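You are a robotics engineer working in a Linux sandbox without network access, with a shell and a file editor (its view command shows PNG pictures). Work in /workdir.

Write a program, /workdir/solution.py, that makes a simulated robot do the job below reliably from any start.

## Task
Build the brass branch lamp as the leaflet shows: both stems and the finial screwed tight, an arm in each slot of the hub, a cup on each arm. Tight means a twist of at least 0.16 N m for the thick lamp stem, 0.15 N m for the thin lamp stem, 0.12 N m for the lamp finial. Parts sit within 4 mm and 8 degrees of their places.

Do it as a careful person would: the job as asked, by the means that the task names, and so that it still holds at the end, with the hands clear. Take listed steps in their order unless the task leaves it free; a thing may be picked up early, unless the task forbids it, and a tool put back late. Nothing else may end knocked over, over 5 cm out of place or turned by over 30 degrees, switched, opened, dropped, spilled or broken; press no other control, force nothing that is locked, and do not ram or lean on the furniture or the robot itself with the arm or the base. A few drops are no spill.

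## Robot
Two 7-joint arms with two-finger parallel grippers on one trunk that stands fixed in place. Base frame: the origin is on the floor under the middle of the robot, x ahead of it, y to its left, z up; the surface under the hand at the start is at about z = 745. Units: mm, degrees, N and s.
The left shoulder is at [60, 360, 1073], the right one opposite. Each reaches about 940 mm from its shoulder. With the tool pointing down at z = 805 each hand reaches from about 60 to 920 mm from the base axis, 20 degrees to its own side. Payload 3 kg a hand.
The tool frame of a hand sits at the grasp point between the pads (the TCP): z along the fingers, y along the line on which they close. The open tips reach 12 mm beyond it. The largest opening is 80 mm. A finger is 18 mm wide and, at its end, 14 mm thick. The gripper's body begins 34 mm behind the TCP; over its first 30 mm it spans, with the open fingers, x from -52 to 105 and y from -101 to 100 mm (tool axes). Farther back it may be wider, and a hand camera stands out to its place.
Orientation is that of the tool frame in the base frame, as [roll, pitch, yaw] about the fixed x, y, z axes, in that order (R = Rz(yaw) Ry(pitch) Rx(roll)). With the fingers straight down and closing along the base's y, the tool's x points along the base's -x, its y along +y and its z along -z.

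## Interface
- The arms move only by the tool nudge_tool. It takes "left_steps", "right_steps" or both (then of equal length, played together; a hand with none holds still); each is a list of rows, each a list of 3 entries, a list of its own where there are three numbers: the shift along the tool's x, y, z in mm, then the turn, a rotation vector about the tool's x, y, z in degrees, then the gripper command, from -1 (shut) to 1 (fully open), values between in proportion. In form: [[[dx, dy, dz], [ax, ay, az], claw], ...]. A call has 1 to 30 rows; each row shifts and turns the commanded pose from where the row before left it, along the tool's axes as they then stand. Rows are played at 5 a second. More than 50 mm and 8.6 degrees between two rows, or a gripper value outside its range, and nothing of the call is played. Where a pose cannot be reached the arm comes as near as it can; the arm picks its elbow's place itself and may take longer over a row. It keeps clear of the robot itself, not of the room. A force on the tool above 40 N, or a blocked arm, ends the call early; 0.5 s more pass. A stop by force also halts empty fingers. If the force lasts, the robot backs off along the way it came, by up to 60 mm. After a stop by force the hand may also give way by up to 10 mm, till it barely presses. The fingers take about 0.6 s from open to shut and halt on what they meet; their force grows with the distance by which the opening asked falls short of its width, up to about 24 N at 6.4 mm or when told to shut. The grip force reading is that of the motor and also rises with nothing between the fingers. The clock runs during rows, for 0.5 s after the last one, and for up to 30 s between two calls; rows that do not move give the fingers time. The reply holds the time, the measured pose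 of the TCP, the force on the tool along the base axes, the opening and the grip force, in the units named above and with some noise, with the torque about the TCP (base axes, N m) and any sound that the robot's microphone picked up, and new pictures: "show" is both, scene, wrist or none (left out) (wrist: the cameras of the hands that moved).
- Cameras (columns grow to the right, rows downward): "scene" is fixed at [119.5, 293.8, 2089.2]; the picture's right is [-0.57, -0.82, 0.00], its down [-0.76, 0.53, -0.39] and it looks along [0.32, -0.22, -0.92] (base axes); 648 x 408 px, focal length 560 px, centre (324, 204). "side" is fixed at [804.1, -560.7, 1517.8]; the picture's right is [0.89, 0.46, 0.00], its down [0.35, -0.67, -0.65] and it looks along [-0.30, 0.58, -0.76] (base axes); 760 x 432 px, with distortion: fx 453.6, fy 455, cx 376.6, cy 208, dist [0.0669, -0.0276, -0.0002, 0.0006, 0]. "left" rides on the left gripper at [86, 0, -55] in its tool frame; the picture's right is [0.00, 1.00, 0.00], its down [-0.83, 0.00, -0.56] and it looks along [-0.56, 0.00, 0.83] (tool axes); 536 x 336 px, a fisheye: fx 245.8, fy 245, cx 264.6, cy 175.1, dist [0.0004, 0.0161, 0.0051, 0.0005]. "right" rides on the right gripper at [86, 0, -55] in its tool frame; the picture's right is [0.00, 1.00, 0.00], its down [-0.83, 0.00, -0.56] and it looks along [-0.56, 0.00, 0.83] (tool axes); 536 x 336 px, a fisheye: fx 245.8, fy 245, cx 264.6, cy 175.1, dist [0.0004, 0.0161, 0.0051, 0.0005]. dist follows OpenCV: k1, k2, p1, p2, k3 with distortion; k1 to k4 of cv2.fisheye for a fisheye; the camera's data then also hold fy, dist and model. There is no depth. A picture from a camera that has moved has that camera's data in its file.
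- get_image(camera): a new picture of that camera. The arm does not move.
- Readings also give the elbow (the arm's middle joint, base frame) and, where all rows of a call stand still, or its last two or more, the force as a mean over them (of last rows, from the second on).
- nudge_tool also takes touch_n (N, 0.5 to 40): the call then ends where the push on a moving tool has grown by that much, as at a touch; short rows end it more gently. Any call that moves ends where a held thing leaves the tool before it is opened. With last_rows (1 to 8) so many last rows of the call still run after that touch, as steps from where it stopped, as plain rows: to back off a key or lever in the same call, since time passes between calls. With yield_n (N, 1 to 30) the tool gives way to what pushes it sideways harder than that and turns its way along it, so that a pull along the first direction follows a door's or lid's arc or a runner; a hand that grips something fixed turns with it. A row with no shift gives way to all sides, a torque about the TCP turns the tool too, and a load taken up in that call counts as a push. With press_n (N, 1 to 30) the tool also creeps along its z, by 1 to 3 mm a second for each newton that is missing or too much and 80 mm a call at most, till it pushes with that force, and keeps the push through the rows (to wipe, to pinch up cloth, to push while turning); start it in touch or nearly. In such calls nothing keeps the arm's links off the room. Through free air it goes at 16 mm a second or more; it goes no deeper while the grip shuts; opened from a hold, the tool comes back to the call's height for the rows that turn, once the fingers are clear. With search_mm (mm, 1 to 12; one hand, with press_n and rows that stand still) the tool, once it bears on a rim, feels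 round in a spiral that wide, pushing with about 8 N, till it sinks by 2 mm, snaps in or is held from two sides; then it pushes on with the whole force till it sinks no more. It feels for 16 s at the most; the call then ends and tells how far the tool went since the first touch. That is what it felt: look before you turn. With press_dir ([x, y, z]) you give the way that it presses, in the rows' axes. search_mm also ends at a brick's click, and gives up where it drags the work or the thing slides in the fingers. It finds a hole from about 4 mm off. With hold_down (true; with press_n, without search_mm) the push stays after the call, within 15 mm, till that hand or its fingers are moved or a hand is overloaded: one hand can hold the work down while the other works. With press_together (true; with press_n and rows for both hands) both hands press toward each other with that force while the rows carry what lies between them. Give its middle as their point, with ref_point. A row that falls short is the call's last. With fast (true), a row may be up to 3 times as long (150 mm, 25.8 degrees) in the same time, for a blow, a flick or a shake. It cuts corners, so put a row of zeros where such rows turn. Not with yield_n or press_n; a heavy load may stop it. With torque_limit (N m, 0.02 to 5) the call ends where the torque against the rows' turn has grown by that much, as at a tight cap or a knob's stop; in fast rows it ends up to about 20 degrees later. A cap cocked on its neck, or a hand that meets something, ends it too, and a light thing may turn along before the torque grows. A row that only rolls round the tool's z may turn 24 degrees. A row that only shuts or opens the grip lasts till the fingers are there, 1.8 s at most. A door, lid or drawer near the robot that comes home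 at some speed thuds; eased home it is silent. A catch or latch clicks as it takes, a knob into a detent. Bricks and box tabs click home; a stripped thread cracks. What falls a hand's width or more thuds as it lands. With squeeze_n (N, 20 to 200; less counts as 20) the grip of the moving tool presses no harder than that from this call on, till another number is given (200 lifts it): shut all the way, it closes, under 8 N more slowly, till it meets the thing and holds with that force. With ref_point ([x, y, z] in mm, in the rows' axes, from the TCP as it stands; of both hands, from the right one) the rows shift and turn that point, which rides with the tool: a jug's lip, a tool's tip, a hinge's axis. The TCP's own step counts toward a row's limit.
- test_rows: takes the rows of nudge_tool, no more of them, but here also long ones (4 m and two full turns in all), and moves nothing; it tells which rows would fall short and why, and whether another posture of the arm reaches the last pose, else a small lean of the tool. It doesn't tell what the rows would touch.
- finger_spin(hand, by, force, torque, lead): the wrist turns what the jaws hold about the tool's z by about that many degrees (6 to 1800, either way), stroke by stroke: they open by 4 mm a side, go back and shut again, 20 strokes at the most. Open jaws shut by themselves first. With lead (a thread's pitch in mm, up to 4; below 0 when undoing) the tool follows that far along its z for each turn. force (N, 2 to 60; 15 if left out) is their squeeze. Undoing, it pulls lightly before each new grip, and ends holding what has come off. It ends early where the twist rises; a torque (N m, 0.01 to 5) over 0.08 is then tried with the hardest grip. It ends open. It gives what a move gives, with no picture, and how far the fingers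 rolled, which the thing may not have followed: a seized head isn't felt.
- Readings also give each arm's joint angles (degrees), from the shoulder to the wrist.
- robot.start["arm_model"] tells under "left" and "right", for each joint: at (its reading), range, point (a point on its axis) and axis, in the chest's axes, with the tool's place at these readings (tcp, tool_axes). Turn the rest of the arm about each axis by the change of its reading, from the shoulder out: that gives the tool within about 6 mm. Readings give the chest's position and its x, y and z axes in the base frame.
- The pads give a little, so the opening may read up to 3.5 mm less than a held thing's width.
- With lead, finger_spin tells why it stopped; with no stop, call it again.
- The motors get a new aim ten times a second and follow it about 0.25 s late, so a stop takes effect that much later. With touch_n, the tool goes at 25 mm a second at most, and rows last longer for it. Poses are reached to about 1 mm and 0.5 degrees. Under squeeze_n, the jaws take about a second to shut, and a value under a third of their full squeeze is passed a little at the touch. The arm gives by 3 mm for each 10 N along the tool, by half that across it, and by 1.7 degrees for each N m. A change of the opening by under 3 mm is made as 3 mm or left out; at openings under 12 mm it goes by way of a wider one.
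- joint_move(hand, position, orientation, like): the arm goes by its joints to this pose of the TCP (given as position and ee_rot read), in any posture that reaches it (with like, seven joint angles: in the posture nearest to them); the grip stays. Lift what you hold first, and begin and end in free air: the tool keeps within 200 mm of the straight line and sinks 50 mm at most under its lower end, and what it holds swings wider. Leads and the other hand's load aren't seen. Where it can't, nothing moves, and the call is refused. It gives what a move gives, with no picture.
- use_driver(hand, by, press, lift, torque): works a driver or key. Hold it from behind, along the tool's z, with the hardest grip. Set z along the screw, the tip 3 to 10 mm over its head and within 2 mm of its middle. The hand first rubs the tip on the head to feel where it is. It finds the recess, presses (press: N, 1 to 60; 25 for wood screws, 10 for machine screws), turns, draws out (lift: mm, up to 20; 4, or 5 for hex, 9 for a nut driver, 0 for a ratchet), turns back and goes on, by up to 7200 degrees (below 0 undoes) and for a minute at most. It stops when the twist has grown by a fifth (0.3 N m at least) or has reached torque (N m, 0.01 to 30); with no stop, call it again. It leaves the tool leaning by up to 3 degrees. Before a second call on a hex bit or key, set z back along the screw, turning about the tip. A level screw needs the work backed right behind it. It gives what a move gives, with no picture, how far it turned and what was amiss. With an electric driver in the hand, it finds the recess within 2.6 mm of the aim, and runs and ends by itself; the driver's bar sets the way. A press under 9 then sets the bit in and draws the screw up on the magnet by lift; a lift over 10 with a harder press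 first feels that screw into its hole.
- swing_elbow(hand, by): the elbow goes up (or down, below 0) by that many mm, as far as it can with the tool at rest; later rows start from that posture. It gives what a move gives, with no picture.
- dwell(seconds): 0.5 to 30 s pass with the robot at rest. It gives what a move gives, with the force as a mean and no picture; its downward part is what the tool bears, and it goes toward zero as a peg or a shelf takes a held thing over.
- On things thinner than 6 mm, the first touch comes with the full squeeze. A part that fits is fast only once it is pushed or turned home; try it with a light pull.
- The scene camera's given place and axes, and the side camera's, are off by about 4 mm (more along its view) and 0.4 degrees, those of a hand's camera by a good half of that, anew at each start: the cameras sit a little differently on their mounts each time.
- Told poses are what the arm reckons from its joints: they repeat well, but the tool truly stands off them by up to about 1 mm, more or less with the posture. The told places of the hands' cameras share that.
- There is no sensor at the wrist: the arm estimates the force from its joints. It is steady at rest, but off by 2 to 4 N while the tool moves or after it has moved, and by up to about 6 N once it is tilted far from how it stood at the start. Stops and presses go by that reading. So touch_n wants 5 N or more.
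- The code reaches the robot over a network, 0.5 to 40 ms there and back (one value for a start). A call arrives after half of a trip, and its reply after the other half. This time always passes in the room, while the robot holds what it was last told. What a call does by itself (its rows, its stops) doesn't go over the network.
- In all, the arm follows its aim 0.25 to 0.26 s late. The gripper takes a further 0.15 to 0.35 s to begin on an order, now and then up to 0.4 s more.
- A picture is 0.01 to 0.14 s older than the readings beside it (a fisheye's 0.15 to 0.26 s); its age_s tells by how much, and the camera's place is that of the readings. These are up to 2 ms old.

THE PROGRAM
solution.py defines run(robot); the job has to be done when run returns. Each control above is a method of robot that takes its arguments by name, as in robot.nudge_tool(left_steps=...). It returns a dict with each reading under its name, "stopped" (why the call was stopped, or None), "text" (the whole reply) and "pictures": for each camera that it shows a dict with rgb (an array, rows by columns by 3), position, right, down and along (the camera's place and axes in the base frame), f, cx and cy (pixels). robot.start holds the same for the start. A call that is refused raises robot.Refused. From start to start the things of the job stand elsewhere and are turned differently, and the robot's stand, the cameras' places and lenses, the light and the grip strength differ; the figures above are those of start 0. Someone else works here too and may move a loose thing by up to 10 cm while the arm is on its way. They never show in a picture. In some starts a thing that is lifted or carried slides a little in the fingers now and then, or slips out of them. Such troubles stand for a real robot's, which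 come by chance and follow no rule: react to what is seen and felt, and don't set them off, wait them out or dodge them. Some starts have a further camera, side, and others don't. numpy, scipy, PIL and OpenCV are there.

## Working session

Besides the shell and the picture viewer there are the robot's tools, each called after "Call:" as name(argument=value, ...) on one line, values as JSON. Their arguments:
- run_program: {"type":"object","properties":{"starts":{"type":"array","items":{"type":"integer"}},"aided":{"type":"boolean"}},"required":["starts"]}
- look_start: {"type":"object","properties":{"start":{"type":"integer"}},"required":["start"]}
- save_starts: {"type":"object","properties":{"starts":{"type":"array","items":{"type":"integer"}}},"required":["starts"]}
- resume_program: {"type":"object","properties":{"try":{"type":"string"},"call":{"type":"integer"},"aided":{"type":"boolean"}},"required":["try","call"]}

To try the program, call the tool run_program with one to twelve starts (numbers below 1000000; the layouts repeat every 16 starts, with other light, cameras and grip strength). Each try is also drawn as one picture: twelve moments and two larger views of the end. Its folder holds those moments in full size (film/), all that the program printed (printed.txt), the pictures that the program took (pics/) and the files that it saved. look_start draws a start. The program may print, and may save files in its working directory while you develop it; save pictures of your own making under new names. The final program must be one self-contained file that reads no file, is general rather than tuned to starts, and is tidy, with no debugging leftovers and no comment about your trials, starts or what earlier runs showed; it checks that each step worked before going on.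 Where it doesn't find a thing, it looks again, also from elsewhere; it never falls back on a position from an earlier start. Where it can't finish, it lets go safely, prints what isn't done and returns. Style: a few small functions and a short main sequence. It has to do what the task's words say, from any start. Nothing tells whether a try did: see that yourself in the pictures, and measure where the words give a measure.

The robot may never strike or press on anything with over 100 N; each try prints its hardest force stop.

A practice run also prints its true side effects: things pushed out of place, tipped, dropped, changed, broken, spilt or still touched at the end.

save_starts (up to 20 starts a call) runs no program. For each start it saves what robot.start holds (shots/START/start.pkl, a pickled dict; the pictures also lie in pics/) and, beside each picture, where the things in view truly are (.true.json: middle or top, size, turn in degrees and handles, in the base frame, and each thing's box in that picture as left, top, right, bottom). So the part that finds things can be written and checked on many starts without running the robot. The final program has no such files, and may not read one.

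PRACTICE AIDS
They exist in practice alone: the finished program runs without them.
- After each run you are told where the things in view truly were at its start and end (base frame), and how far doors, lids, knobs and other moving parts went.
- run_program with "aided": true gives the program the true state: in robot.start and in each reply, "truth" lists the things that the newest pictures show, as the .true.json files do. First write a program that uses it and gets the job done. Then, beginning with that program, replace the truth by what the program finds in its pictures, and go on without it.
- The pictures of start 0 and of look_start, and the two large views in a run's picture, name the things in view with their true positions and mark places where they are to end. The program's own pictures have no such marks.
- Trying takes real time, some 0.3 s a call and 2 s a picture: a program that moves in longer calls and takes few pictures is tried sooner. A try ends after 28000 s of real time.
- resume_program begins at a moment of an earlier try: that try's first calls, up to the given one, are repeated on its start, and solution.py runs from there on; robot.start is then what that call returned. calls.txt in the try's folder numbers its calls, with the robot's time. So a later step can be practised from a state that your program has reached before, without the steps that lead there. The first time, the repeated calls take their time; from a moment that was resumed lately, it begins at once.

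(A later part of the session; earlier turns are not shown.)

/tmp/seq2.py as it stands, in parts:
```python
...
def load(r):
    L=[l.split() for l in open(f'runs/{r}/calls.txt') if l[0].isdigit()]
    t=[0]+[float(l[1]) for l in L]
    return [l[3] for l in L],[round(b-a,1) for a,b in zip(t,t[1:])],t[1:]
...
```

Call:
run_program(starts=[196,197,198,199,200,201,202,203,204,205,206,207])

```text
start 196: the program ran to its end; ended at 1384 s after 670 calls; force stops 0; side effects: none; picture: runs/055_start196/film.png
truly, at the start (base frame, mm): slotted lamp hub middle [597.0, -61.0, 764.0], turned 156.0 degrees; lamp arm middle [417.0, 283.0, 758.0], turned 120.0 degrees; lamp arm middle [486.0, 315.0, 778.0], turned 176.0 degrees; lamp arm middle [634.0, 333.0, 774.0], turned -40.0 degrees; lamp arm middle [462.0, 246.0, 758.0], turned -95.0 degrees; lamp arm middle [486.0, 149.0, 758.0], turned -150.0 degrees; wick cup middle [426.0, -167.0, 766.0], turned -157.0 degrees; wick cup middle [542.0, -149.0, 766.0], turned 69.0 degrees; wick cup middle [661.0, -164.0, 766.0], turned 123.0 degrees; wick cup middle [501.0, -271.0, 766.0], turned -90.0 degrees; wick cup middle [553.0, -232.0, 766.0], turned -76.0 degrees; top dish middle [522.0, 389.0, 765.0], turned 82.0 degrees; thick lamp stem middle [614.0, -272.0, 770.0], turned -52.0 degrees; thin lamp stem middle [531.0, -111.0, 800.0], turned -90.0 degrees; lamp finial middle [429.0, -47.0, 765.0], turned -178.0 degrees; lamp foot middle [591.0, 79.0, 773.0], turned -90.0 degrees
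truly, at the end (base frame, mm): slotted lamp hub middle [591.0, 80.0, 856.0], turned 126.0 degrees; lamp arm middle [637.0, 46.0, 870.0], turned -36.0 degrees; lamp arm middle [573.0, 26.0, 870.0], turned -108.0 degrees; lamp arm middle [534.0, 80.0, 870.0], turned 180.0 degrees; lamp arm middle [574.0, 134.0, 870.0], turned 108.0 degrees; lamp arm middle [637.0, 113.0, 870.0], turned 36.0 degrees; wick cup middle [564.0, 166.0, 895.0], turned 161.0 degrees; wick cup middle [665.0, 133.0, 895.0], turned -20.0 degrees; wick cup middle [500.0, 80.0, 895.0], turned 126.0 degrees; wick cup middle [563.0, -7.0, 895.0], turned -55.0 degrees; wick cup middle [664.0, 26.0, 895.0], turned 19.0 degrees; top dish middle [591.0, 80.0, 941.0], turned 156.0 degrees; thick lamp stem middle [591.0, 80.0, 830.0], turned -91.0 degrees; thin lamp stem middle [591.0, 80.0, 914.0], turned -64.0 degrees; lamp finial middle [591.0, 80.0, 977.0], turned -117.0 degrees; teacloth middle [595.0, 583.0, 768.0], its own corners [[562.0, 568.0, 745.0], [631.0, 512.0, 746.0], [675.0, 652.0, 746.0], [505.0, 635.0, 746.0]], 29% lying open
Setback: the thick stem is not where it was
The lamp is built.

start 197: the program ran to its end; ended at 1407 s after 647 calls; force stops 0; side effects: none; picture: runs/055_start197/film.png
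truly, at the start (base frame, mm): slotted lamp hub middle [600.0, -84.0, 764.0], turned -139.0 degrees; lamp arm middle [428.0, 395.0, 755.0], turned -134.0 degrees; lamp arm middle [506.0, 277.0, 776.0], turned -90.0 degrees; lamp arm middle [561.0, 277.0, 776.0], turned -90.0 degrees; lamp arm middle [468.0, 168.0, 758.0], turned -114.0 degrees; lamp arm middle [671.0, 277.0, 776.0], turned -90.0 degrees; wick cup middle [433.0, -257.0, 766.0], turned -170.0 degrees; wick cup middle [625.0, -272.0, 766.0], turned 94.0 degrees; wick cup middle [420.0, -146.0, 766.0], turned 34.0 degrees; wick cup middle [504.0, -216.0, 766.0], turned -180.0 degrees; wick cup middle [628.0, -164.0, 766.0], turned 180.0 degrees; top dish middle [541.0, 409.0, 765.0], turned -90.0 degrees; thick lamp stem middle [510.0, -165.0, 770.0], turned 64.0 degrees; thin lamp stem middle [463.0, -35.0, 765.0], turned 142.0 degrees; lamp finial middle [481.0, -105.0, 765.0], turned -9.0 degrees; lamp foot middle [591.0, 79.0, 773.0], turned -90.0 degrees
truly, at the end (base frame, mm): slotted lamp hub middle [592.0, 79.0, 856.0], turned 126.0 degrees; lamp arm middle [574.0, 25.0, 870.0], turned -108.0 degrees; lamp arm middle [637.0, 46.0, 870.0], turned -36.0 degrees; lamp arm middle [574.0, 133.0, 870.0], turned 108.0 degrees; lamp arm middle [637.0, 113.0, 870.0], turned 36.0 degrees; lamp arm middle [535.0, 79.0, 870.0], turned -180.0 degrees; wick cup middle [563.0, -7.0, 895.0], turned 90.0 degrees; wick cup middle [501.0, 79.0, 895.0], turned -53.0 degrees; wick cup middle [564.0, 166.0, 895.0], turned 19.0 degrees; wick cup middle [665.0, 26.0, 895.0], turned -88.0 degrees; wick cup middle [665.0, 133.0, 895.0], turned 162.0 degrees; top dish middle [591.0, 80.0, 941.0], turned -26.0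 degrees; thick lamp stem middle [591.0, 79.0, 830.0], turned -93.0 degrees; thin lamp stem middle [591.0, 79.0, 914.0], turned -63.0 degrees; lamp finial middle [591.0, 79.0, 977.0], turned 39.0 degrees; teacloth middle [595.0, 583.0, 768.0], its own corners [[562.0, 568.0, 745.0], [631.0, 512.0, 746.0], [675.0, 652.0, 746.0], [505.0, 635.0, 746.0]], 29% lying open
Setback: the thick stem is not where it was
The lamp is built.

start 198: the program ran to its end; ended at 1336 s after 621 calls; force stops 1, the hardest at 40 N; side effects: none; picture: runs/055_start198/film.png
truly, at the start (base frame, mm): slotted lamp hub middle [651.0, -122.0, 764.0], turned 92.0 degrees; lamp arm middle [458.0, 125.0, 754.0], turned -1.0 degrees; lamp arm middle [695.0, 320.0, 758.0], turned -4.0 degrees; lamp arm middle [474.0, 53.0, 758.0], turned -85.0 degrees; lamp arm middle [666.0, 227.0, 776.0], turned -90.0 degrees; lamp arm middle [721.0, 227.0, 776.0], turned -90.0 degrees; wick cup middle [462.0, -206.0, 766.0], turned 14.0 degrees; wick cup middle [591.0, -241.0, 766.0], turned -90.0 degrees; wick cup middle [703.0, -220.0, 766.0], turned 149.0 degrees; wick cup middle [472.0, -297.0, 766.0], turned -138.0 degrees; wick cup middle [631.0, -321.0, 766.0], turned -90.0 degrees; top dish middle [510.0, 380.0, 765.0], turned -16.0 degrees; thick lamp stem middle [555.0, -292.0, 770.0], turned 100.0 degrees; thin lamp stem middle [676.0, -336.0, 765.0], turned 110.0 degrees; lamp finial middle [525.0, -177.0, 765.0], turned 56.0 degrees; green parts board middle [621.0, 29.0, 759.0], turned -90.0 degrees
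truly, at the end (base frame, mm): slotted lamp hub middle [641.0, 30.0, 856.0], turned -162.0 degrees; lamp arm middle [623.0, -24.0, 870.0], turned -108.0 degrees; lamp arm middle [687.0, -4.0, 870.0], turned -37.0 degrees; lamp arm middle [625.0, 84.0, 870.0], turned 108.0 degrees; lamp arm middle [687.0, 63.0, 870.0], turned 36.0 degrees; lamp arm middle [585.0, 31.0, 870.0], turned 180.0 degrees; wick cup middle [615.0, 117.0, 895.0], turned 16.0 degrees; wick cup middle [612.0, -56.0, 895.0], turned -126.0 degrees; wick cup middle [551.0, 31.0, 895.0], turned 158.0 degrees; wick cup middle [715.0, 83.0, 895.0], turned 54.0 degrees; wick cup middle [714.0, -24.0, 895.0], turned -19.0 degrees; top dish middle [641.0, 30.0, 941.0], turned 50.0 degrees; thick lamp stem middle [641.0, 30.0, 830.0], turned 145.0 degrees; thin lamp stem middle [641.0, 30.0, 914.0], turned -92.0 degrees; lamp finial middle [641.0, 30.0, 977.0], turned 63.0 degrees; teacloth middle [645.0, 533.0, 768.0], its own corners [[612.0, 518.0, 745.0], [681.0, 462.0, 746.0], [725.0, 602.0, 746.0], [555.0, 584.0, 746.0]], 29% lying open
Setback: the thick stem is not where it was
Setback: the left arm was stopped on its way
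The lamp is built.

start 199: the program ran to its end; ended at 2281 s after 1209 calls; force stops 2, the hardest at 53 N; side effects: samai arm on the floor; picture: runs/055_start199/film.png
truly, at the start (base frame, mm): slotted lamp hub middle [707.0, -79.0, 764.0], turned 45.0 degrees; lamp arm middle [514.0, 225.0, 755.0], turned 36.0 degrees; lamp arm middle [606.0, 277.0, 776.0], turned -90.0 degrees; lamp arm middle [528.0, 177.0, 758.0], turned -99.0 degrees; lamp arm middle [798.0, 431.0, 758.0], turned -140.0 degrees; lamp arm middle [814.0, 265.0, 758.0], turned 117.0 degrees; wick cup middle [535.0, -194.0, 766.0], turned 92.0 degrees; wick cup middle [641.0, -191.0, 766.0], turned -90.0 degrees; wick cup middle [729.0, -166.0, 766.0], turned -25.0 degrees; wick cup middle [564.0, -288.0, 766.0], turned 163.0 degrees; wick cup middle [689.0, -289.0, 766.0], turned -6.0 degrees; top dish middle [578.0, 436.0, 765.0], turned 50.0 degrees; thick lamp stem middle [637.0, -234.0, 770.0], turned 91.0 degrees; thin lamp stem middle [605.0, -42.0, 765.0], turned 45.0 degrees; lamp finial middle [609.0, -101.0, 765.0], turned 141.0 degrees; lamp foot middle [691.0, 79.0, 773.0], turned -90.0 degrees
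truly, at the end (base frame, mm): slotted lamp hub middle [631.0, 75.0, 856.0], turned 115.0 degrees; lamp arm middle [423.0, 333.0, 5.0], turned -59.0 degrees; lamp arm middle [669.0, 33.0, 870.0], turned -47.0 degrees; lamp arm middle [682.0, 99.0, 870.0], turned 25.0 degrees; lamp arm middle [603.0, 26.0, 870.0], turned -119.0 degrees; lamp arm middle [624.0, 131.0, 870.0], turned 97.0 degrees; wick cup middle [518.0, -191.0, 766.0], turned 93.0 degrees; wick cup middle [766.0, -88.0, 766.0], turned -151.0 degrees; wick cup middle [712.0, -158.0, 766.0], turned -24.0 degrees; wick cup middle [549.0, -285.0, 766.0], turned 164.0 degrees; wick cup middle [673.0, -284.0, 766.0], turned -5.0 degrees; top dish middle [631.0, 75.0, 941.0], turned -68.0 degrees; thick lamp stem middle [631.0, 75.0, 830.0], turned -99.0 degrees; thin lamp stem middle [631.0, 75.0, 914.0], turned -70.0 degrees; lamp finial middle [631.0, 75.0, 977.0], turned 103.0 degrees; teacloth middle [695.0, 583.0, 768.0], its own corners [[662.0, 568.0, 745.0], [731.0, 512.0, 746.0], [775.0, 652.0, 746.0], [605.0, 635.0, 746.0]], 28% lying open
Setback: the finial is not where it was
Setback: the right arm was stopped on its way
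Setback: the arm has slipped out
Setback: the arm was not handed over
Setback: no arm can be taken
Setback: no arm can be taken
Setback: no arm can be taken
Setback: no arm can be taken
Setback: no arm can be taken
Setback: no arm can be taken
Setback: no arm can be taken
Not done: arm, cup, cup, cup, cup, cup, the last check of threads and seats

start 200: the program ran to its end; ended at 1359 s after 625 calls; force stops 0; side effects: none; picture: runs/055_start200/film.png
truly, at the start (base frame, mm): slotted lamp hub middle [705.0, -218.0, 764.0], turned -171.0 degrees; lamp arm middle [465.0, 149.0, 756.0], turned 46.0 degrees; lamp arm middle [739.0, 364.0, 758.0], turned -91.0 degrees; lamp arm middle [517.0, 7.0, 758.0], turned 171.0 degrees; lamp arm middle [487.0, 117.0, 757.0], turned 44.0 degrees; lamp arm middle [721.0, 227.0, 776.0], turned -90.0 degrees; wick cup middle [554.0, -148.0, 766.0], turned -20.0 degrees; wick cup middle [504.0, -332.0, 766.0], turned 49.0 degrees; wick cup middle [462.0, -162.0, 766.0], turned -106.0 degrees; wick cup middle [471.0, -231.0, 766.0], turned -87.0 degrees; wick cup middle [631.0, -321.0, 766.0], turned -90.0 degrees; top dish middle [539.0, 379.0, 765.0], turned -36.0 degrees; thick lamp stem middle [521.0, -101.0, 798.0], turned -90.0 degrees; thin lamp stem middle [673.0, -346.0, 765.0], turned 0.0 degrees; lamp finial middle [580.0, -225.0, 765.0], turned 82.0 degrees; lamp foot middle [641.0, 29.0, 773.0], turned -90.0 degrees
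truly, at the end (base frame, mm): slotted lamp hub middle [639.0, 29.0, 856.0], turned -19.0 degrees; lamp arm middle [621.0, -25.0, 870.0], turned -109.0 degrees; lamp arm middle [685.0, -5.0, 870.0], turned -37.0 degrees; lamp arm middle [686.0, 61.0, 870.0], turned 35.0 degrees; lamp arm middle [583.0, 30.0, 870.0], turned 179.0 degrees; lamp arm middle [623.0, 83.0, 870.0], turned 107.0 degrees; wick cup middle [613.0, 116.0, 895.0], turned -127.0 degrees; wick cup middle [712.0, -25.0, 895.0], turned 89.0 degrees; wick cup middle [714.0, 81.0, 895.0], turned -166.0 degrees; wick cup middle [610.0, -57.0, 895.0], turned -125.0 degrees; wick cup middle [549.0, 30.0, 895.0], turned 90.0 degrees; top dish middle [639.0, 30.0, 941.0], turned -122.0 degrees; thick lamp stem middle [639.0, 29.0, 830.0], turned -54.0 degrees; thin lamp stem middle [639.0, 29.0, 914.0], turned -91.0 degrees; lamp finial middle [639.0, 29.0, 977.0], turned 62.0 degrees; teacloth middle [645.0, 533.0, 768.0], its own corners [[612.0, 518.0, 745.0], [681.0, 462.0, 746.0], [725.0, 602.0, 746.0], [555.0, 584.0, 746.0]], 29% lying open
The lamp is built.

start 201: the program ran to its end; ended at 1478 s after 695 calls; force stops 0; side effects: none; picture: runs/055_start201/film.png
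truly, at the start (base frame, mm): slotted lamp hub middle [741.0, -142.0, 764.0], turned -31.0 degrees; lamp arm middle [532.0, 168.0, 758.0], turned 127.0 degrees; lamp arm middle [606.0, 177.0, 776.0], turned -90.0 degrees; lamp arm middle [661.0, 177.0, 776.0], turned -90.0 degrees; lamp arm middle [716.0, 177.0, 776.0], turned -90.0 degrees; lamp arm middle [771.0, 177.0, 776.0], turned -90.0 degrees; wick cup middle [549.0, -309.0, 766.0], turned 79.0 degrees; wick cup middle [762.0, -351.0, 766.0], turned -88.0 degrees; wick cup middle [721.0, -291.0, 766.0], turned -90.0 degrees; wick cup middle [622.0, -287.0, 766.0], turned -107.0 degrees; wick cup middle [618.0, -142.0, 766.0], turned 170.0 degrees; top dish middle [627.0, 337.0, 765.0], turned -179.0 degrees; thick lamp stem middle [571.0, -151.0, 798.0], turned -90.0 degrees; thin lamp stem middle [603.0, -391.0, 765.0], turned 171.0 degrees; lamp finial middle [757.0, -300.0, 765.0], turned -148.0 degrees; green parts board middle [671.0, -21.0, 759.0], turned -90.0 degrees
truly, at the end (base frame, mm): slotted lamp hub middle [646.0, -21.0, 856.0], turned -163.0 degrees; lamp arm middle [692.0, 12.0, 870.0], turned 35.0 degrees; lamp arm middle [691.0, -55.0, 870.0], turned -37.0 degrees; lamp arm middle [629.0, 33.0, 870.0], turned 107.0 degrees; lamp arm middle [589.0, -20.0, 870.0], turned 179.0 degrees; lamp arm middle [627.0, -75.0, 870.0], turned -109.0 degrees; wick cup middle [718.0, -76.0, 895.0], turned 160.0 degrees; wick cup middle [720.0, 31.0, 895.0], turned 52.0 degrees; wick cup middle [619.0, 65.0, 895.0], turned 55.0 degrees; wick cup middle [555.0, -20.0, 895.0], turned -126.0 degrees; wick cup middle [616.0, -107.0, 895.0], turned -134.0 degrees; top dish middle [645.0, -21.0,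 941.0], turned 78.0 degrees; thick lamp stem middle [646.0, -21.0, 830.0], turned -106.0 degrees; thin lamp stem middle [646.0, -21.0, 914.0], turned 142.0 degrees; lamp finial middle [646.0, -21.0, 977.0], turned -137.0 degrees; teacloth middle [695.0, 483.0, 768.0], its own corners [[662.0, 468.0, 745.0], [731.0, 412.0, 746.0], [775.0, 552.0, 746.0], [605.0, 534.0, 746.0]], 29% lying open
The lamp is built.

start 202: the program ran to its end; ended at 1304 s after 596 calls; force stops 0; side effects: none; picture: runs/055_start202/film.png
truly, at the start (base frame, mm): slotted lamp hub middle [603.0, -135.0, 764.0], turned -81.0 degrees; lamp arm middle [451.0, 227.0, 776.0], turned -90.0 degrees; lamp arm middle [524.0, 290.0, 758.0], turned -46.0 degrees; lamp arm middle [460.0, 110.0, 758.0], turned 170.0 degrees; lamp arm middle [616.0, 227.0, 776.0], turned -90.0 degrees; lamp arm middle [702.0, 301.0, 758.0], turned -96.0 degrees; wick cup middle [415.0, -299.0, 766.0], turned 100.0 degrees; wick cup middle [541.0, -241.0, 766.0], turned -90.0 degrees; wick cup middle [670.0, -284.0, 766.0], turned -155.0 degrees; wick cup middle [501.0, -321.0, 766.0], turned -90.0 degrees; wick cup middle [518.0, -99.0, 766.0], turned 179.0 degrees; top dish middle [506.0, 379.0, 765.0], turned 86.0 degrees; thick lamp stem middle [453.0, -202.0, 770.0], turned -70.0 degrees; thin lamp stem middle [605.0, -274.0, 765.0], turned 6.0 degrees; lamp finial middle [638.0, -222.0, 765.0], turned 176.0 degrees; lamp foot middle [591.0, 29.0, 773.0], turned -90.0 degrees
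truly, at the end (base frame, mm): slotted lamp hub middle [590.0, 30.0, 856.0], turned 126.0 degrees; lamp arm middle [636.0, -4.0, 870.0], turned -36.0 degrees; lamp arm middle [572.0, -24.0, 870.0], turned -108.0 degrees; lamp arm middle [636.0, 63.0, 870.0], turned 36.0 degrees; lamp arm middle [573.0, 83.0, 870.0], turned 108.0 degrees; lamp arm middle [533.0, 30.0, 870.0], turned 180.0 degrees; wick cup middle [561.0, -57.0, 895.0], turned 124.0 degrees; wick cup middle [664.0, 82.0, 895.0], turned -133.0 degrees; wick cup middle [499.0, 30.0, 895.0], turned -163.0 degrees; wick cup middle [663.0, -24.0, 895.0], turned -127.0 degrees; wick cup middle [563.0, 116.0, 895.0], turned 90.0 degrees; top dish middle [589.0, 30.0, 941.0], turned 145.0 degrees; thick lamp stem middle [590.0, 30.0, 830.0], turned 53.0 degrees; thin lamp stem middle [590.0, 30.0, 914.0], turned -115.0 degrees; lamp finial middle [590.0, 30.0, 977.0], turned -139.0 degrees; teacloth middle [595.0, 533.0, 768.0], its own corners [[562.0, 518.0, 745.0], [631.0, 462.0, 746.0], [675.0, 602.0, 746.0], [505.0, 585.0, 746.0]], 29% lying open
The lamp is built.

start 203: the program ran to its end; ended at 1471 s after 682 calls; force stops 0; side effects: none; picture: runs/055_start203/film.png
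truly, at the start (base frame, mm): slotted lamp hub middle [718.0, -152.0, 764.0], turned -67.0 degrees; lamp arm middle [513.0, 274.0, 756.0], turned 84.0 degrees; lamp arm middle [540.0, 214.0, 767.0], turned -133.0 degrees; lamp arm middle [518.0, 143.0, 756.0], turned -4.0 degrees; lamp arm middle [716.0, 227.0, 776.0], turned -90.0 degrees; lamp arm middle [771.0, 227.0, 776.0], turned -90.0 degrees; wick cup middle [523.0, -169.0, 766.0], turned 80.0 degrees; wick cup middle [654.0, -304.0, 766.0], turned -161.0 degrees; wick cup middle [762.0, -234.0, 766.0], turned -127.0 degrees; wick cup middle [567.0, -323.0, 766.0], turned 65.0 degrees; wick cup middle [752.0, -315.0, 766.0], turned 125.0 degrees; top dish middle [596.0, 366.0, 765.0], turned -111.0 degrees; thick lamp stem middle [571.0, -101.0, 798.0], turned -90.0 degrees; thin lamp stem middle [631.0, -161.0, 800.0], turned -90.0 degrees; lamp finial middle [612.0, -92.0, 765.0], turned 39.0 degrees; green parts board middle [671.0, 29.0, 759.0], turned -90.0 degrees
truly, at the end (base frame, mm): slotted lamp hub middle [649.0, 29.0, 856.0], turned 121.0 degrees; lamp arm middle [592.0, 34.0, 870.0], turned 175.0 degrees; lamp arm middle [627.0, -23.0, 870.0], turned -113.0 degrees; lamp arm middle [692.0, -8.0, 870.0], turned -41.0 degrees; lamp arm middle [636.0, 85.0, 870.0], turned 103.0 degrees; lamp arm middle [697.0, 59.0, 870.0], turned 31.0 degrees; wick cup middle [628.0, 117.0, 895.0], turned 85.0 degrees; wick cup middle [726.0, 76.0, 895.0], turned -135.0 degrees; wick cup middle [718.0, -30.0, 895.0], turned 50.0 degrees; wick cup middle [613.0, -55.0, 895.0], turned 50.0 degrees; wick cup middle [558.0, 37.0, 895.0], turned 50.0 degrees; top dish middle [649.0, 29.0, 941.0], turned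 143.0 degrees; thick lamp stem middle [649.0, 30.0, 830.0], turned -17.0 degrees; thin lamp stem middle [649.0, 30.0, 914.0], turned -94.0 degrees; lamp finial middle [649.0, 30.0, 977.0], turned -137.0 degrees; teacloth middle [695.0, 533.0, 768.0], its own corners [[662.0, 518.0, 745.0], [731.0, 462.0, 746.0], [775.0, 602.0, 746.0], [605.0, 584.0, 746.0]], 29% lying open
The lamp is built.

start 204: the program ran to its end; ended at 1321 s after 608 calls; force stops 0; side effects: none; picture: runs/055_start204/film.png
truly, at the start (base frame, mm): slotted lamp hub middle [592.0, -41.0, 764.0], turned 166.0 degrees; lamp arm middle [459.0, 142.0, 758.0], turned -123.0 degrees; lamp arm middle [424.0, 320.0, 757.0], turned -25.0 degrees; lamp arm middle [561.0, 327.0, 776.0], turned -90.0 degrees; lamp arm middle [616.0, 327.0, 776.0], turned -90.0 degrees; lamp arm middle [690.0, 358.0, 767.0], turned -125.0 degrees; wick cup middle [540.0, -160.0, 766.0], turned 67.0 degrees; wick cup middle [417.0, -212.0, 766.0], turned -157.0 degrees; wick cup middle [667.0, -230.0, 766.0], turned 128.0 degrees; wick cup middle [499.0, -233.0, 766.0], turned 134.0 degrees; wick cup middle [630.0, -153.0, 766.0], turned -54.0 degrees; top dish middle [524.0, 452.0, 765.0], turned -154.0 degrees; thick lamp stem middle [475.0, 0.0, 770.0], turned 66.0 degrees; thin lamp stem middle [674.0, -64.0, 765.0], turned 12.0 degrees; lamp finial middle [444.0, -73.0, 765.0], turned 37.0 degrees; lamp foot middle [591.0, 129.0, 773.0], turned -90.0 degrees
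truly, at the end (base frame, mm): slotted lamp hub middle [589.0, 128.0, 856.0], turned -163.0 degrees; lamp arm middle [635.0, 94.0, 870.0], turned -37.0 degrees; lamp arm middle [571.0, 74.0, 870.0], turned -108.0 degrees; lamp arm middle [572.0, 182.0, 870.0], turned 107.0 degrees; lamp arm middle [635.0, 161.0, 870.0], turned 35.0 degrees; lamp arm middle [532.0, 129.0, 870.0], turned 179.0 degrees; wick cup middle [498.0, 129.0, 895.0], turned 55.0 degrees; wick cup middle [561.0, 214.0, 895.0], turned 161.0 degrees; wick cup middle [560.0, 42.0, 895.0], turned -162.0 degrees; wick cup middle [662.0, 181.0, 895.0], turned 124.0 degrees; wick cup middle [662.0, 74.0, 895.0], turned 125.0 degrees; top dish middle [589.0, 128.0, 941.0], turned -94.0 degrees; thick lamp stem middle [589.0, 128.0, 830.0], turned -94.0 degrees; thin lamp stem middle [589.0, 128.0, 914.0], turned 70.0 degrees; lamp finial middle [589.0, 128.0, 977.0], turned 84.0 degrees; teacloth middle [595.0, 633.0, 768.0], its own corners [[562.0, 618.0, 745.0], [631.0, 562.0, 746.0], [675.0, 702.0, 746.0], [505.0, 685.0, 746.0]], 29% lying open
The lamp is built.

start 205: the program ran to its end; ended at 1475 s after 680 calls; force stops 0; side effects: none; picture: runs/055_start205/film.png
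truly, at the start (base frame, mm): slotted lamp hub middle [625.0, -1.0, 764.0], turned -25.0 degrees; lamp arm middle [565.0, 324.0, 758.0], turned 67.0 degrees; lamp arm middle [476.0, 140.0, 758.0], turned -51.0 degrees; lamp arm middle [536.0, 207.0, 758.0], turned 162.0 degrees; lamp arm middle [489.0, 466.0, 758.0], turned -56.0 degrees; lamp arm middle [693.0, 386.0, 758.0], turned -65.0 degrees; wick cup middle [465.0, -127.0, 766.0], turned -1.0 degrees; wick cup middle [591.0, -141.0, 766.0], turned -90.0 degrees; wick cup middle [703.0, -96.0, 766.0], turned -131.0 degrees; wick cup middle [546.0, -195.0, 766.0], turned -109.0 degrees; wick cup middle [692.0, -226.0, 766.0], turned -98.0 degrees; top dish middle [557.0, 472.0, 765.0], turned 73.0 degrees; thick lamp stem middle [497.0, 7.0, 770.0], turned 160.0 degrees; thin lamp stem middle [546.0, -56.0, 765.0], turned 61.0 degrees; lamp finial middle [634.0, -213.0, 765.0], turned -167.0 degrees; lamp foot middle [641.0, 129.0, 773.0], turned -90.0 degrees
truly, at the end (base frame, mm): slotted lamp hub middle [641.0, 129.0, 856.0], turned 108.0 degrees; lamp arm middle [641.0, 186.0, 870.0], turned 90.0 degrees; lamp arm middle [695.0, 147.0, 870.0], turned 18.0 degrees; lamp arm middle [675.0, 84.0, 870.0], turned -54.0 degrees; lamp arm middle [587.0, 147.0, 870.0], turned 162.0 degrees; lamp arm middle [608.0, 84.0, 870.0], turned -126.0 degrees; wick cup middle [642.0, 221.0, 895.0], turned -68.0 degrees; wick cup middle [728.0, 157.0, 895.0], turned 104.0 degrees; wick cup middle [695.0, 56.0, 895.0], turned 37.0 degrees; wick cup middle [555.0, 158.0, 895.0], turned 0.0 degrees; wick cup middle [588.0, 56.0, 895.0], turned -109.0 degrees; top dish middle [641.0, 130.0, 941.0], turned 59.0 degrees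; thick lamp stem middle [641.0, 129.0, 830.0], turned -87.0 degrees; thin lamp stem middle [641.0, 129.0, 914.0], turned 127.0 degrees; lamp finial middle [641.0, 129.0, 977.0], turned -132.0 degrees; teacloth middle [645.0, 633.0, 768.0], its own corners [[612.0, 618.0, 745.0], [681.0, 562.0, 746.0], [725.0, 702.0, 746.0], [555.0, 684.0, 746.0]], 29% lying open
Setback: the thick stem is not where it was
Setback: the left arm was stopped on its way
The lamp is built.

start 206: the program ran to its end; ended at 1456 s after 681 calls; force stops 0; side effects: none; picture: runs/055_start206/film.png
truly, at the start (base frame, mm): slotted lamp hub middle [663.0, -46.0, 764.0], turned -65.0 degrees; lamp arm middle [420.0, 213.0, 767.0], turned 97.0 degrees; lamp arm middle [417.0, 132.0, 757.0], turned -57.0 degrees; lamp arm middle [518.0, 279.0, 758.0], turned 9.0 degrees; lamp arm middle [616.0, 277.0, 776.0], turned -90.0 degrees; lamp arm middle [671.0, 277.0, 776.0], turned -90.0 degrees; wick cup middle [440.0, -201.0, 766.0], turned -179.0 degrees; wick cup middle [574.0, -178.0, 766.0], turned 53.0 degrees; wick cup middle [659.0, -179.0, 766.0], turned 45.0 degrees; wick cup middle [475.0, -290.0, 766.0], turned 127.0 degrees; wick cup middle [581.0, -271.0, 766.0], turned -90.0 degrees; top dish middle [527.0, 398.0, 765.0], turned -27.0 degrees; thick lamp stem middle [516.0, -38.0, 770.0], turned -121.0 degrees; thin lamp stem middle [593.0, -110.0, 765.0], turned 38.0 degrees; lamp finial middle [664.0, -270.0, 765.0], turned 172.0 degrees; lamp leaflet middle [850.0, 115.0, 878.0], turned -90.0 degrees
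truly, at the end (base frame, mm): slotted lamp hub middle [591.0, 78.0, 856.0], turned 162.0 degrees; lamp arm middle [637.0, 112.0, 870.0], turned 36.0 degrees; lamp arm middle [637.0, 45.0, 870.0], turned -36.0 degrees; lamp arm middle [574.0, 24.0, 870.0], turned -108.0 degrees; lamp arm middle [573.0, 132.0, 870.0], turned 108.0 degrees; lamp arm middle [534.0, 78.0, 870.0], turned -180.0 degrees; wick cup middle [664.0, 132.0, 895.0], turned 90.0 degrees; wick cup middle [563.0, 164.0, 895.0], turned -161.0 degrees; wick cup middle [500.0, 78.0, 895.0], turned 56.0 degrees; wick cup middle [563.0, -9.0, 895.0], turned 91.0 degrees; wick cup middle [665.0, 25.0, 895.0], turned -127.0 degrees; top dish middle [591.0, 78.0, 941.0], turned 41.0 degrees; thick lamp stem middle [591.0, 78.0, 830.0], turned -94.0 degrees; thin lamp stem middle [591.0, 78.0, 914.0], turned -68.0 degrees; lamp finial middle [591.0, 78.0, 977.0], turned -105.0 degrees; teacloth middle [595.0, 583.0, 768.0], its own corners [[562.0, 568.0, 745.0], [631.0, 512.0, 746.0], [675.0, 652.0, 746.0], [505.0, 635.0, 746.0]], 29% lying open
The lamp is built.

start 207: the program ran to its end; ended at 1425 s after 647 calls; force stops 0; side effects: none; picture: runs/055_start207/film.png
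truly, at the start (base frame, mm): slotted lamp hub middle [585.0, -103.0, 764.0], turned 3.0 degrees; lamp arm middle [479.0, 161.0, 758.0], turned 134.0 degrees; lamp arm middle [556.0, 227.0, 776.0], turned -90.0 degrees; lamp arm middle [611.0, 227.0, 776.0], turned -90.0 degrees; lamp arm middle [688.0, 289.0, 758.0], turned 107.0 degrees; lamp arm middle [468.0, 116.0, 756.0], turned -27.0 degrees; wick cup middle [470.0, -339.0, 766.0], turned 165.0 degrees; wick cup middle [696.0, -239.0, 766.0], turned -109.0 degrees; wick cup middle [710.0, -164.0, 766.0], turned -8.0 degrees; wick cup middle [597.0, -183.0, 766.0], turned -97.0 degrees; wick cup middle [687.0, -323.0, 766.0], turned 55.0 degrees; top dish middle [591.0, 359.0, 765.0], turned -90.0 degrees; thick lamp stem middle [518.0, -178.0, 770.0], turned 127.0 degrees; thin lamp stem middle [628.0, -245.0, 765.0], turned 130.0 degrees; lamp finial middle [472.0, -276.0, 765.0], turned 104.0 degrees; lamp foot middle [641.0, 29.0, 773.0], turned -90.0 degrees
truly, at the end (base frame, mm): slotted lamp hub middle [639.0, 28.0, 856.0], turned -91.0 degrees; lamp arm middle [622.0, 82.0, 870.0], turned 107.0 degrees; lamp arm middle [684.0, -6.0, 870.0], turned -37.0 degrees; lamp arm middle [685.0, 61.0, 870.0], turned 35.0 degrees; lamp arm middle [582.0, 29.0, 870.0], turned 179.0 degrees; lamp arm middle [621.0, -26.0, 870.0], turned -109.0 degrees; wick cup middle [610.0, -58.0, 895.0], turned -156.0 degrees; wick cup middle [548.0, 30.0, 895.0], turned -162.0 degrees; wick cup middle [712.0, -26.0, 895.0], turned 155.0 degrees; wick cup middle [612.0, 115.0, 895.0], turned -135.0 degrees; wick cup middle [713.0, 81.0, 895.0], turned -172.0 degrees; top dish middle [638.0, 28.0, 941.0], turned -32.0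 degrees; thick lamp stem middle [639.0, 28.0, 830.0], turned 53.0 degrees; thin lamp stem middle [639.0, 28.0, 914.0], turned 80.0 degrees; lamp finial middle [639.0, 28.0, 977.0], turned 73.0 degrees; teacloth middle [645.0, 533.0, 768.0], its own corners [[612.0, 518.0, 745.0], [681.0, 462.0, 746.0], [725.0, 602.0, 746.0], [555.0, 584.0, 746.0]], 29% lying open
Setback: the left arm was stopped on its way
The lamp is built.
```

View /workdir/runs/055_start199/film.png

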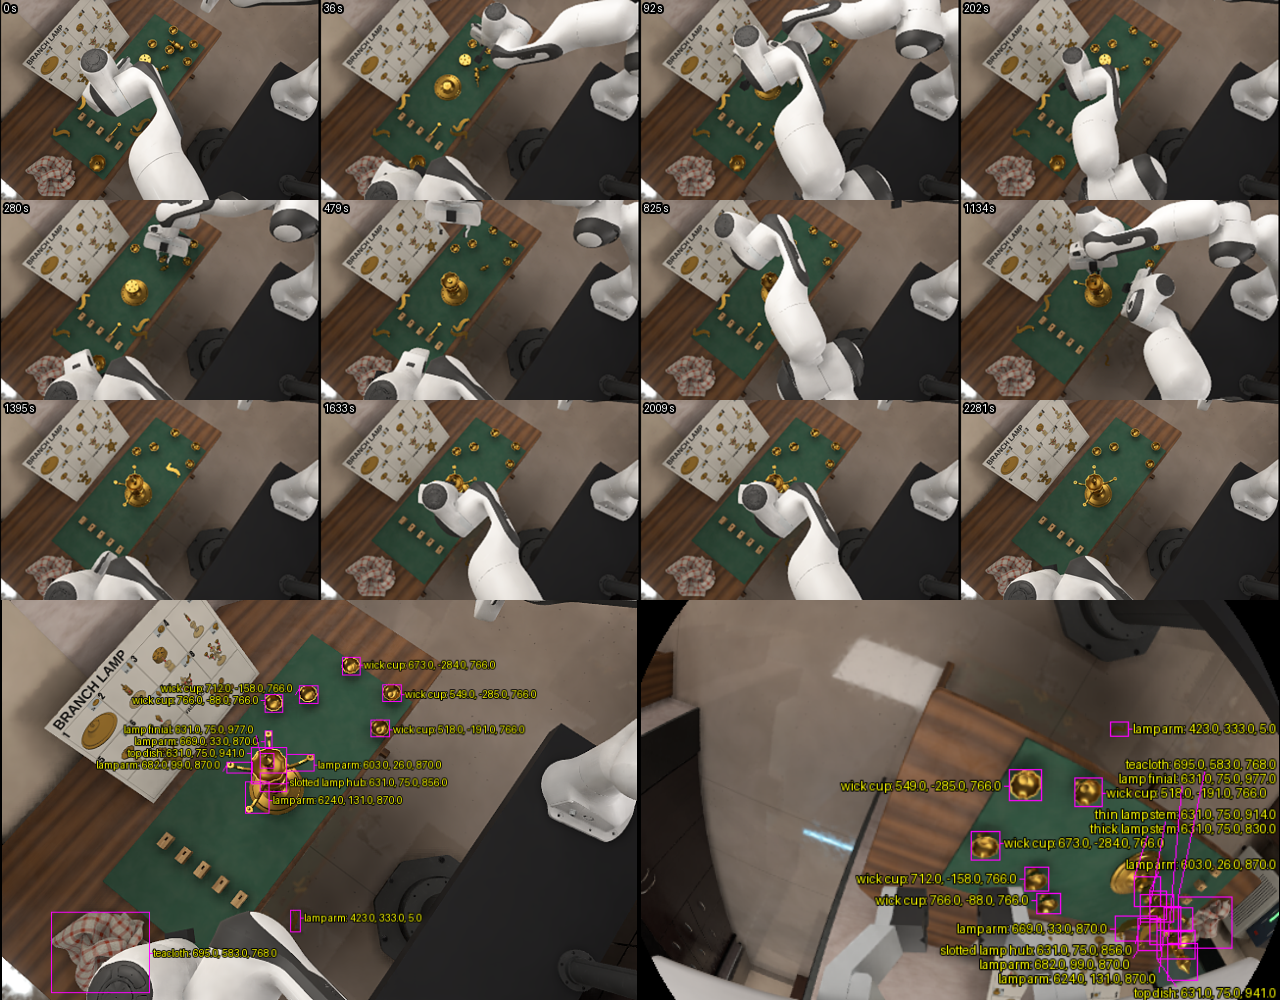

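```bash
cd /workdir; cat > seq.py <<'EOF'
import sys,glob,json,os,numpy as np
r,a,b=sys.argv[1],int(sys.argv[2]),int(sys.argv[3])
L=[l.split() for l in open(f'runs/{r}/calls.txt') if l[0].isdigit()]
pics=[f for f in sorted(glob.glob(f'runs/{r}/pics/*.json'),key=lambda f:int(os.path.basename(f).split('_')[0])) if not os.path.basename(f).startswith('000')]
t0=0;n=0;line=''
for l in L:
    i,t=int(l[0]),float(l[1]); d=t-t0; t0=t
    if l[3]=='get_image':
        f=pics[n]; n+=1
        if a<=i<=b:
            j=json.load(open(f)); print(line,f'#{i} t{t:.0f}',os.path.basename(f)[:-5],np.round(j['position']).astype(int).tolist())
        line=''
    else: line+=f'{l[3][0]}{d:.1f} '
EOF
python3 seq.py 055_start199 250 760 | cut -c1-150 | head -150
```

```text
n1.7 j2.2 n0.7 f66.6 f64.3 f35.4 n1.2 n3.9 n1.2 n1.1 j1.2 j1.3  #254 t748 292_left [566, 223, 1008]
j2.0 j2.5  #257 t753 295_right [565, -61, 1007]
j3.7 j3.6  #260 t760 298_left [504, 90, 886]
n1.5 n4.5 n0.9 n1.2  #265 t769 303_left [503, 86, 862]
j3.5 j1.3 j2.5 n3.5 j1.2 n2.4 j1.8 n4.3  #274 t790 313_left [608, -73, 980]
 #275 t790 314_right [670, -333, 1038]
n1.8 n2.3 n1.3 n1.2 n1.1  #281 t798 320_left [548, -73, 980]
 #282 t799 321_right [670, -278, 1044]
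n2.7 j3.5 n1.6 j3.5 j1.6  #288 t812 327_right [672, -273, 971]
 #289 t813 328_left [672, -34, 962]
n1.2 n2.6 n1.1 n1.2 n1.1  #295 t820 334_right [672, -332, 961]
 #296 t821 335_left [674, -59, 906]
j3.1 j1.4 j3.1 j1.0  #301 t830 341_left [798, 211, 950]
n2.0 j4.2  #304 t836 344_right [667, -168, 916]
n3.9  #306 t841 346_right [667, -168, 916]
n1.1 n1.3  #309 t844 349_right [667, -168, 916]
n2.4 n1.6  #312 t848 352_left [803, 149, 890]
 #313 t848 353_right [667, -168, 916]
n1.4 j3.5 j2.1 j1.5 j2.2  #319 t860 359_right [601, 136, 833]
n1.6 n2.3 n1.0 n1.3  #324 t866 364_right [595, 161, 816]
j3.4 n1.6 n1.0 j1.9 n1.7 n0.9 n1.2 j1.8 j3.3 j4.3  #335 t888 376_left [562, 259, 985]
j1.4  #337 t889 378_left [632, 259, 984]
j2.3  #339 t892 380_left [632, 457, 985]
j2.2  #341 t894 382_left [562, 458, 984]
j2.4 j3.6  #344 t901 385_right [530, 41, 1100]
j2.2 j1.4  #347 t905 388_right [631, 42, 984]
j1.9  #349 t907 390_right [632, -159, 984]
j1.3  #351 t909 392_right [561, -159, 984]
j6.6 j2.5  #354 t918 396_left [547, 218, 1007]
j2.6 j2.1  #357 t923 399_right [547, -66, 1007]
j4.6 j3.0  #360 t931 402_left [539, 190, 1072]
j1.4 j0.9  #363 t934 405_left [632, 189, 984]
j1.5  #365 t936 407_left [632, 389, 984]
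j1.4  #367 t937 409_left [562, 389, 985]
j2.3 j3.0  #370 t943 412_right [538, -30, 1071]
j2.2 j0.9  #373 t946 415_right [631, -29, 984]
j1.8  #375 t948 417_right [631, -229, 984]
j1.3  #377 t950 419_right [561, -230, 984]
j5.9 j2.7  #380 t959 422_left [548, 218, 1008]
j1.9 j2.0  #383 t963 425_right [547, -66, 1007]
j5.4 j2.4  #386 t972 429_left [531, 120, 1101]
j2.4 j1.0  #389 t975 432_left [632, 118, 985]
j1.7  #391 t977 434_left [632, 318, 985]
j1.4  #393 t979 436_left [562, 318, 985]
j2.4 j3.0  #396 t985 439_right [561, -100, 984]
j1.5  #398 t986 441_right [632, -100, 984]
j2.4  #400 t989 443_right [632, -299, 984]
j1.4  #402 t991 445_right [562, -299, 984]
j6.4 j2.8  #405 t1000 448_left [548, 218, 1009]
j2.7 j2.7  #408 t1006 451_right [547, -67, 1007]
j4.9 j2.3  #411 t1014 454_left [549, 218, 1008]
j2.7 j2.7  #414 t1019 457_right [548, -68, 1007]
j3.5 j3.8  #417 t1027 461_left [595, 184, 888]
n1.7 n4.3 n1.1 n1.2  #422 t1036 466_left [596, 180, 862]
j2.7 j2.2 n3.6 j1.2 n1.5 j2.8 n5.4  #430 t1055 474_left [619, 32, 1081]
 #431 t1056 475_right [652, -175, 942]
n1.3 n2.3 n1.1 n1.0 n1.1  #437 t1063 481_left [649, 84, 1081]
 #438 t1064 482_right [676, -122, 952]
j4.2 n4.8 j3.3  #442 t1076 486_right [610, -84, 852]
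 #443 t1077 487_left [704, 13, 998]
n1.3 n2.4 n1.3 n1.2 n1.1  #449 t1084 494_right [638, -134, 837]
 #450 t1085 495_left [667, -8, 960]
n3.8 j2.4 j2.1 j2.0  #455 t1096 500_left [670, -137, 881]
 #456 t1096 501_right [670, -402, 941]
n1.8 n2.5 n1.1 n1.0 n1.1  #462 t1104 507_left [670, -96, 925]
 #463 t1105 508_right [668, -370, 888]
j3.2 j1.7  #466 t1110 511_right [714, -111, 932]
n1.9 j5.3  #469 t1118 514_left [398, -6, 917]
n3.8  #471 t1122 516_left [398, -7, 917]
n1.1 n1.3 n1.2 n2.6 n1.1  #477 t1129 522_left [398, -7, 917]
n2.8 n1.1  #480 t1134 525_left [398, -7, 917]
 #481 t1134 527_right [741, -52, 873]
n1.6 j3.8 j1.9 j2.5  #486 t1144 532_left [730, 293, 887]
n1.5 n4.2 n1.2 n1.1  #491 t1153 537_left [726, 295, 862]
j2.7 j2.2 n4.6 n2.1 j1.8 n3.8  #498 t1170 544_left [609, -90, 948]
 #499 t1171 545_right [671, -304, 871]
n1.3 n2.4 n1.1 n1.1 n1.2  #505 t1178 551_left [548, -91, 948]
 #506 t1179 552_right [665, -244, 882]
n3.9 j3.6 n1.7 j4.0  #511 t1192 557_right [670, -244, 880]
 #512 t1193 558_left [671, -30, 1033]
n1.5 n2.3 n1.2 n1.1 n1.2  #518 t1200 565_right [670, -303, 869]
 #519 t1201 566_left [671, -59, 976]
j3.0 j1.5 j1.4  #523 t1207 570_left [672, 272, 940]
n1.9 j6.2  #526 t1216 573_right [383, 30, 916]
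n4.2  #528 t1220 575_right [383, 30, 916]
n1.4 n1.4 n2.5 n0.7  #533 t1227 580_right [383, 30, 916]
n2.9 n1.5  #536 t1232 583_left [613, 242, 883]
 #537 t1232 584_right [383, 30, 916]
n2.5 j2.2 j2.1  #541 t1239 588_left [698, 452, 882]
n1.7 n4.2 n1.3 n1.2  #546 t1248 593_left [694, 450, 856]
j4.3 n3.2 j1.1 n2.1 j3.3 n6.3  #553 t1269 601_left [704, -9, 1178]
 #554 t1269 602_right [633, -169, 941]
n2.0 n2.5 n1.2 n1.1 n1.1 n1.0 n0.9 j3.2 n3.1 n6.6 n1.3 j1.3 n3.7 n1.2 n1.1 n1.2 j1.7 j2.5  #573 t1306 622_left [530, 119, 1101]
j1.6 j1.2  #576 t1309 625_left [632, 118, 985]
j2.3  #578 t1312 627_left [632, 318, 985]
j1.4  #580 t1314 629_left [562, 318, 984]
j2.4 j4.7  #583 t1321 632_right [562, -100, 984]
j1.6  #585 t1323 634_right [631, -99, 984]
j1.7  #587 t1325 636_right [632, -299, 984]
j1.5  #589 t1327 639_right [562, -300, 984]
j6.3 j2.7  #592 t1336 642_left [548, 218, 1008]
j2.0 j2.0  #595 t1341 645_right [547, -66, 1007]
j3.3 j2.1  #598 t1346 648_left [562, 259, 984]
j1.4  #600 t1348 650_left [631, 260, 985]
j1.5  #602 t1350 652_left [632, 460, 985]
j1.5  #604 t1352 654_left [561, 460, 985]
j3.1 j3.4  #607 t1358 657_right [531, 40, 1100]
j2.2 j1.9  #610 t1363 660_right [601, 40, 1035]
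j1.7  #612 t1365 662_right [632, -161, 984]
j2.1  #614 t1367 664_right [561, -160, 984]
j5.6 j1.8  #617 t1375 667_left [548, 216, 1008]
j1.8 j2.0  #620 t1379 670_right [547, -67, 1007]
j3.2 j2.3  #623 t1385 673_left [539, 189, 1071]
j1.4 j1.0  #626 t1388 676_left [632, 189, 985]
j2.2  #628 t1390 678_left [631, 388, 985]
j2.1  #630 t1393 680_left [561, 388, 984]
j2.3 j2.4  #633 t1398 684_right [538, -29, 1071]
j1.4 j0.8  #636 t1400 687_right [632, -30, 984]
j1.6  #638 t1402 689_right [632, -230, 984]
j1.4  #640 t1404 691_right [561, -229, 983]
j5.6 j2.0  #643 t1412 694_left [548, 216, 1008]
j2.0 j1.9  #646 t1416 697_right [547, -66, 1007]
j3.4 j2.3  #649 t1422 700_left [548, 218, 1008]
j2.6 j1.9  #652 t1427 703_right [548, -66, 1007]
j2.7 j2.3 j1.6  #656 t1434 707_left [599, -84, 897]
n1.5 n4.1 n1.2 n1.1  #661 t1442 712_left [600, -71, 872]
j3.0 n3.0 j1.3 j3.4 j1.9  #667 t1455 718_left [616, -140, 1122]
 #668 t1456 719_right [607, 44, 1149]
n1.2 n3.3 n1.6 n1.1 n1.2  #674 t1464 725_left [564, -166, 1109]
 #675 t1465 726_right [614, 26, 1093]
n2.4 j3.0 j2.5 j4.0 j1.3  #681 t1479 733_right [586, -115, 961]
n1.7 j4.1  #684 t1485 736_left [440, 238, 917]
n3.8  #686 t1489 738_left [440, 238, 917]
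n1.1 n1.3  #689 t1492 741_left [440, 238, 917]
n2.0 n1.6 n0.7 n1.1 n1.5 n1.2 n0.8 n1.9  #698 t1503 750_left [440, 238, 917]
 #699 t1503 751_right [544, -69, 911]
n2.5 n1.0 n0.9 j2.2 j2.2 j3.1  #706 t1516 758_left [530, 118, 1100]
j1.7 j1.3  #709 t1519 761_left [631, 118, 985]
j1.6  #711 t1521 763_left [632, 319, 985]
j1.4  #713 t1522 765_left [561, 319, 985]
j2.5 j2.4  #716 t1528 768_right [562, -99, 984]
j1.3  #718 t1529 770_right [632, -99, 984]
j1.5  #720 t1531 772_right [631, -299, 984]
j1.4  #722 t1533 774_right [562, -300, 984]
j5.3 j2.7  #725 t1541 777_left [548, 218, 1008]
j2.6 j1.9  #728 t1546 780_right [548, -66, 1007]
j4.2 j2.1  #731 t1553 784_left [562, 258, 985]
j2.2  #733 t1555 786_left [631, 259, 985]
j2.3  #735 t1558 788_left [632, 458, 986]
j1.4  #737 t1560 790_left [561, 458, 985]
```

```bash
cd /workdir && python3 - <<'EOF'
import cv2,numpy as np,json
d='runs/055_start199/pics/'
ims=[cv2.imread(d+f+'.png') for f in ('359_right','364_right','376_left','298_left')]
cv2.imwrite('v/m199.png',np.vstack([np.hstack(ims[:2]),np.hstack(ims[2:])]))
for f in ('353_right','359_right','364_right'):
    j=json.load(open(d+f+'.json')); print(f,{k:np.round(j[k],2).tolist() for k in ('position','right','down','along')})
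EOF
cat > solution.py <<'EOF'
def run(robot):
    print([l for l in robot.start["text"].split("\n") if not l.startswith(("left_","chest"))])
EOF
```

```text
353_right {'position': [666.8, -167.8, 916.4], 'right': [-1.0, 0.0, 0.0], 'down': [0.0, 0.56, 0.83], 'along': [-0.0, 0.83, -0.56]}
359_right {'position': [601.3, 136.3, 833.3], 'right': [-1.0, 0.0, -0.0], 'down': [-0.0, 0.44, 0.9], 'along': [0.0, 0.9, -0.44]}
364_right {'position': [595.0, 160.7, 815.5], 'right': [-0.99, 0.07, -0.15], 'down': [-0.09, 0.5, 0.86], 'along': [0.14, 0.86, -0.49]}
```

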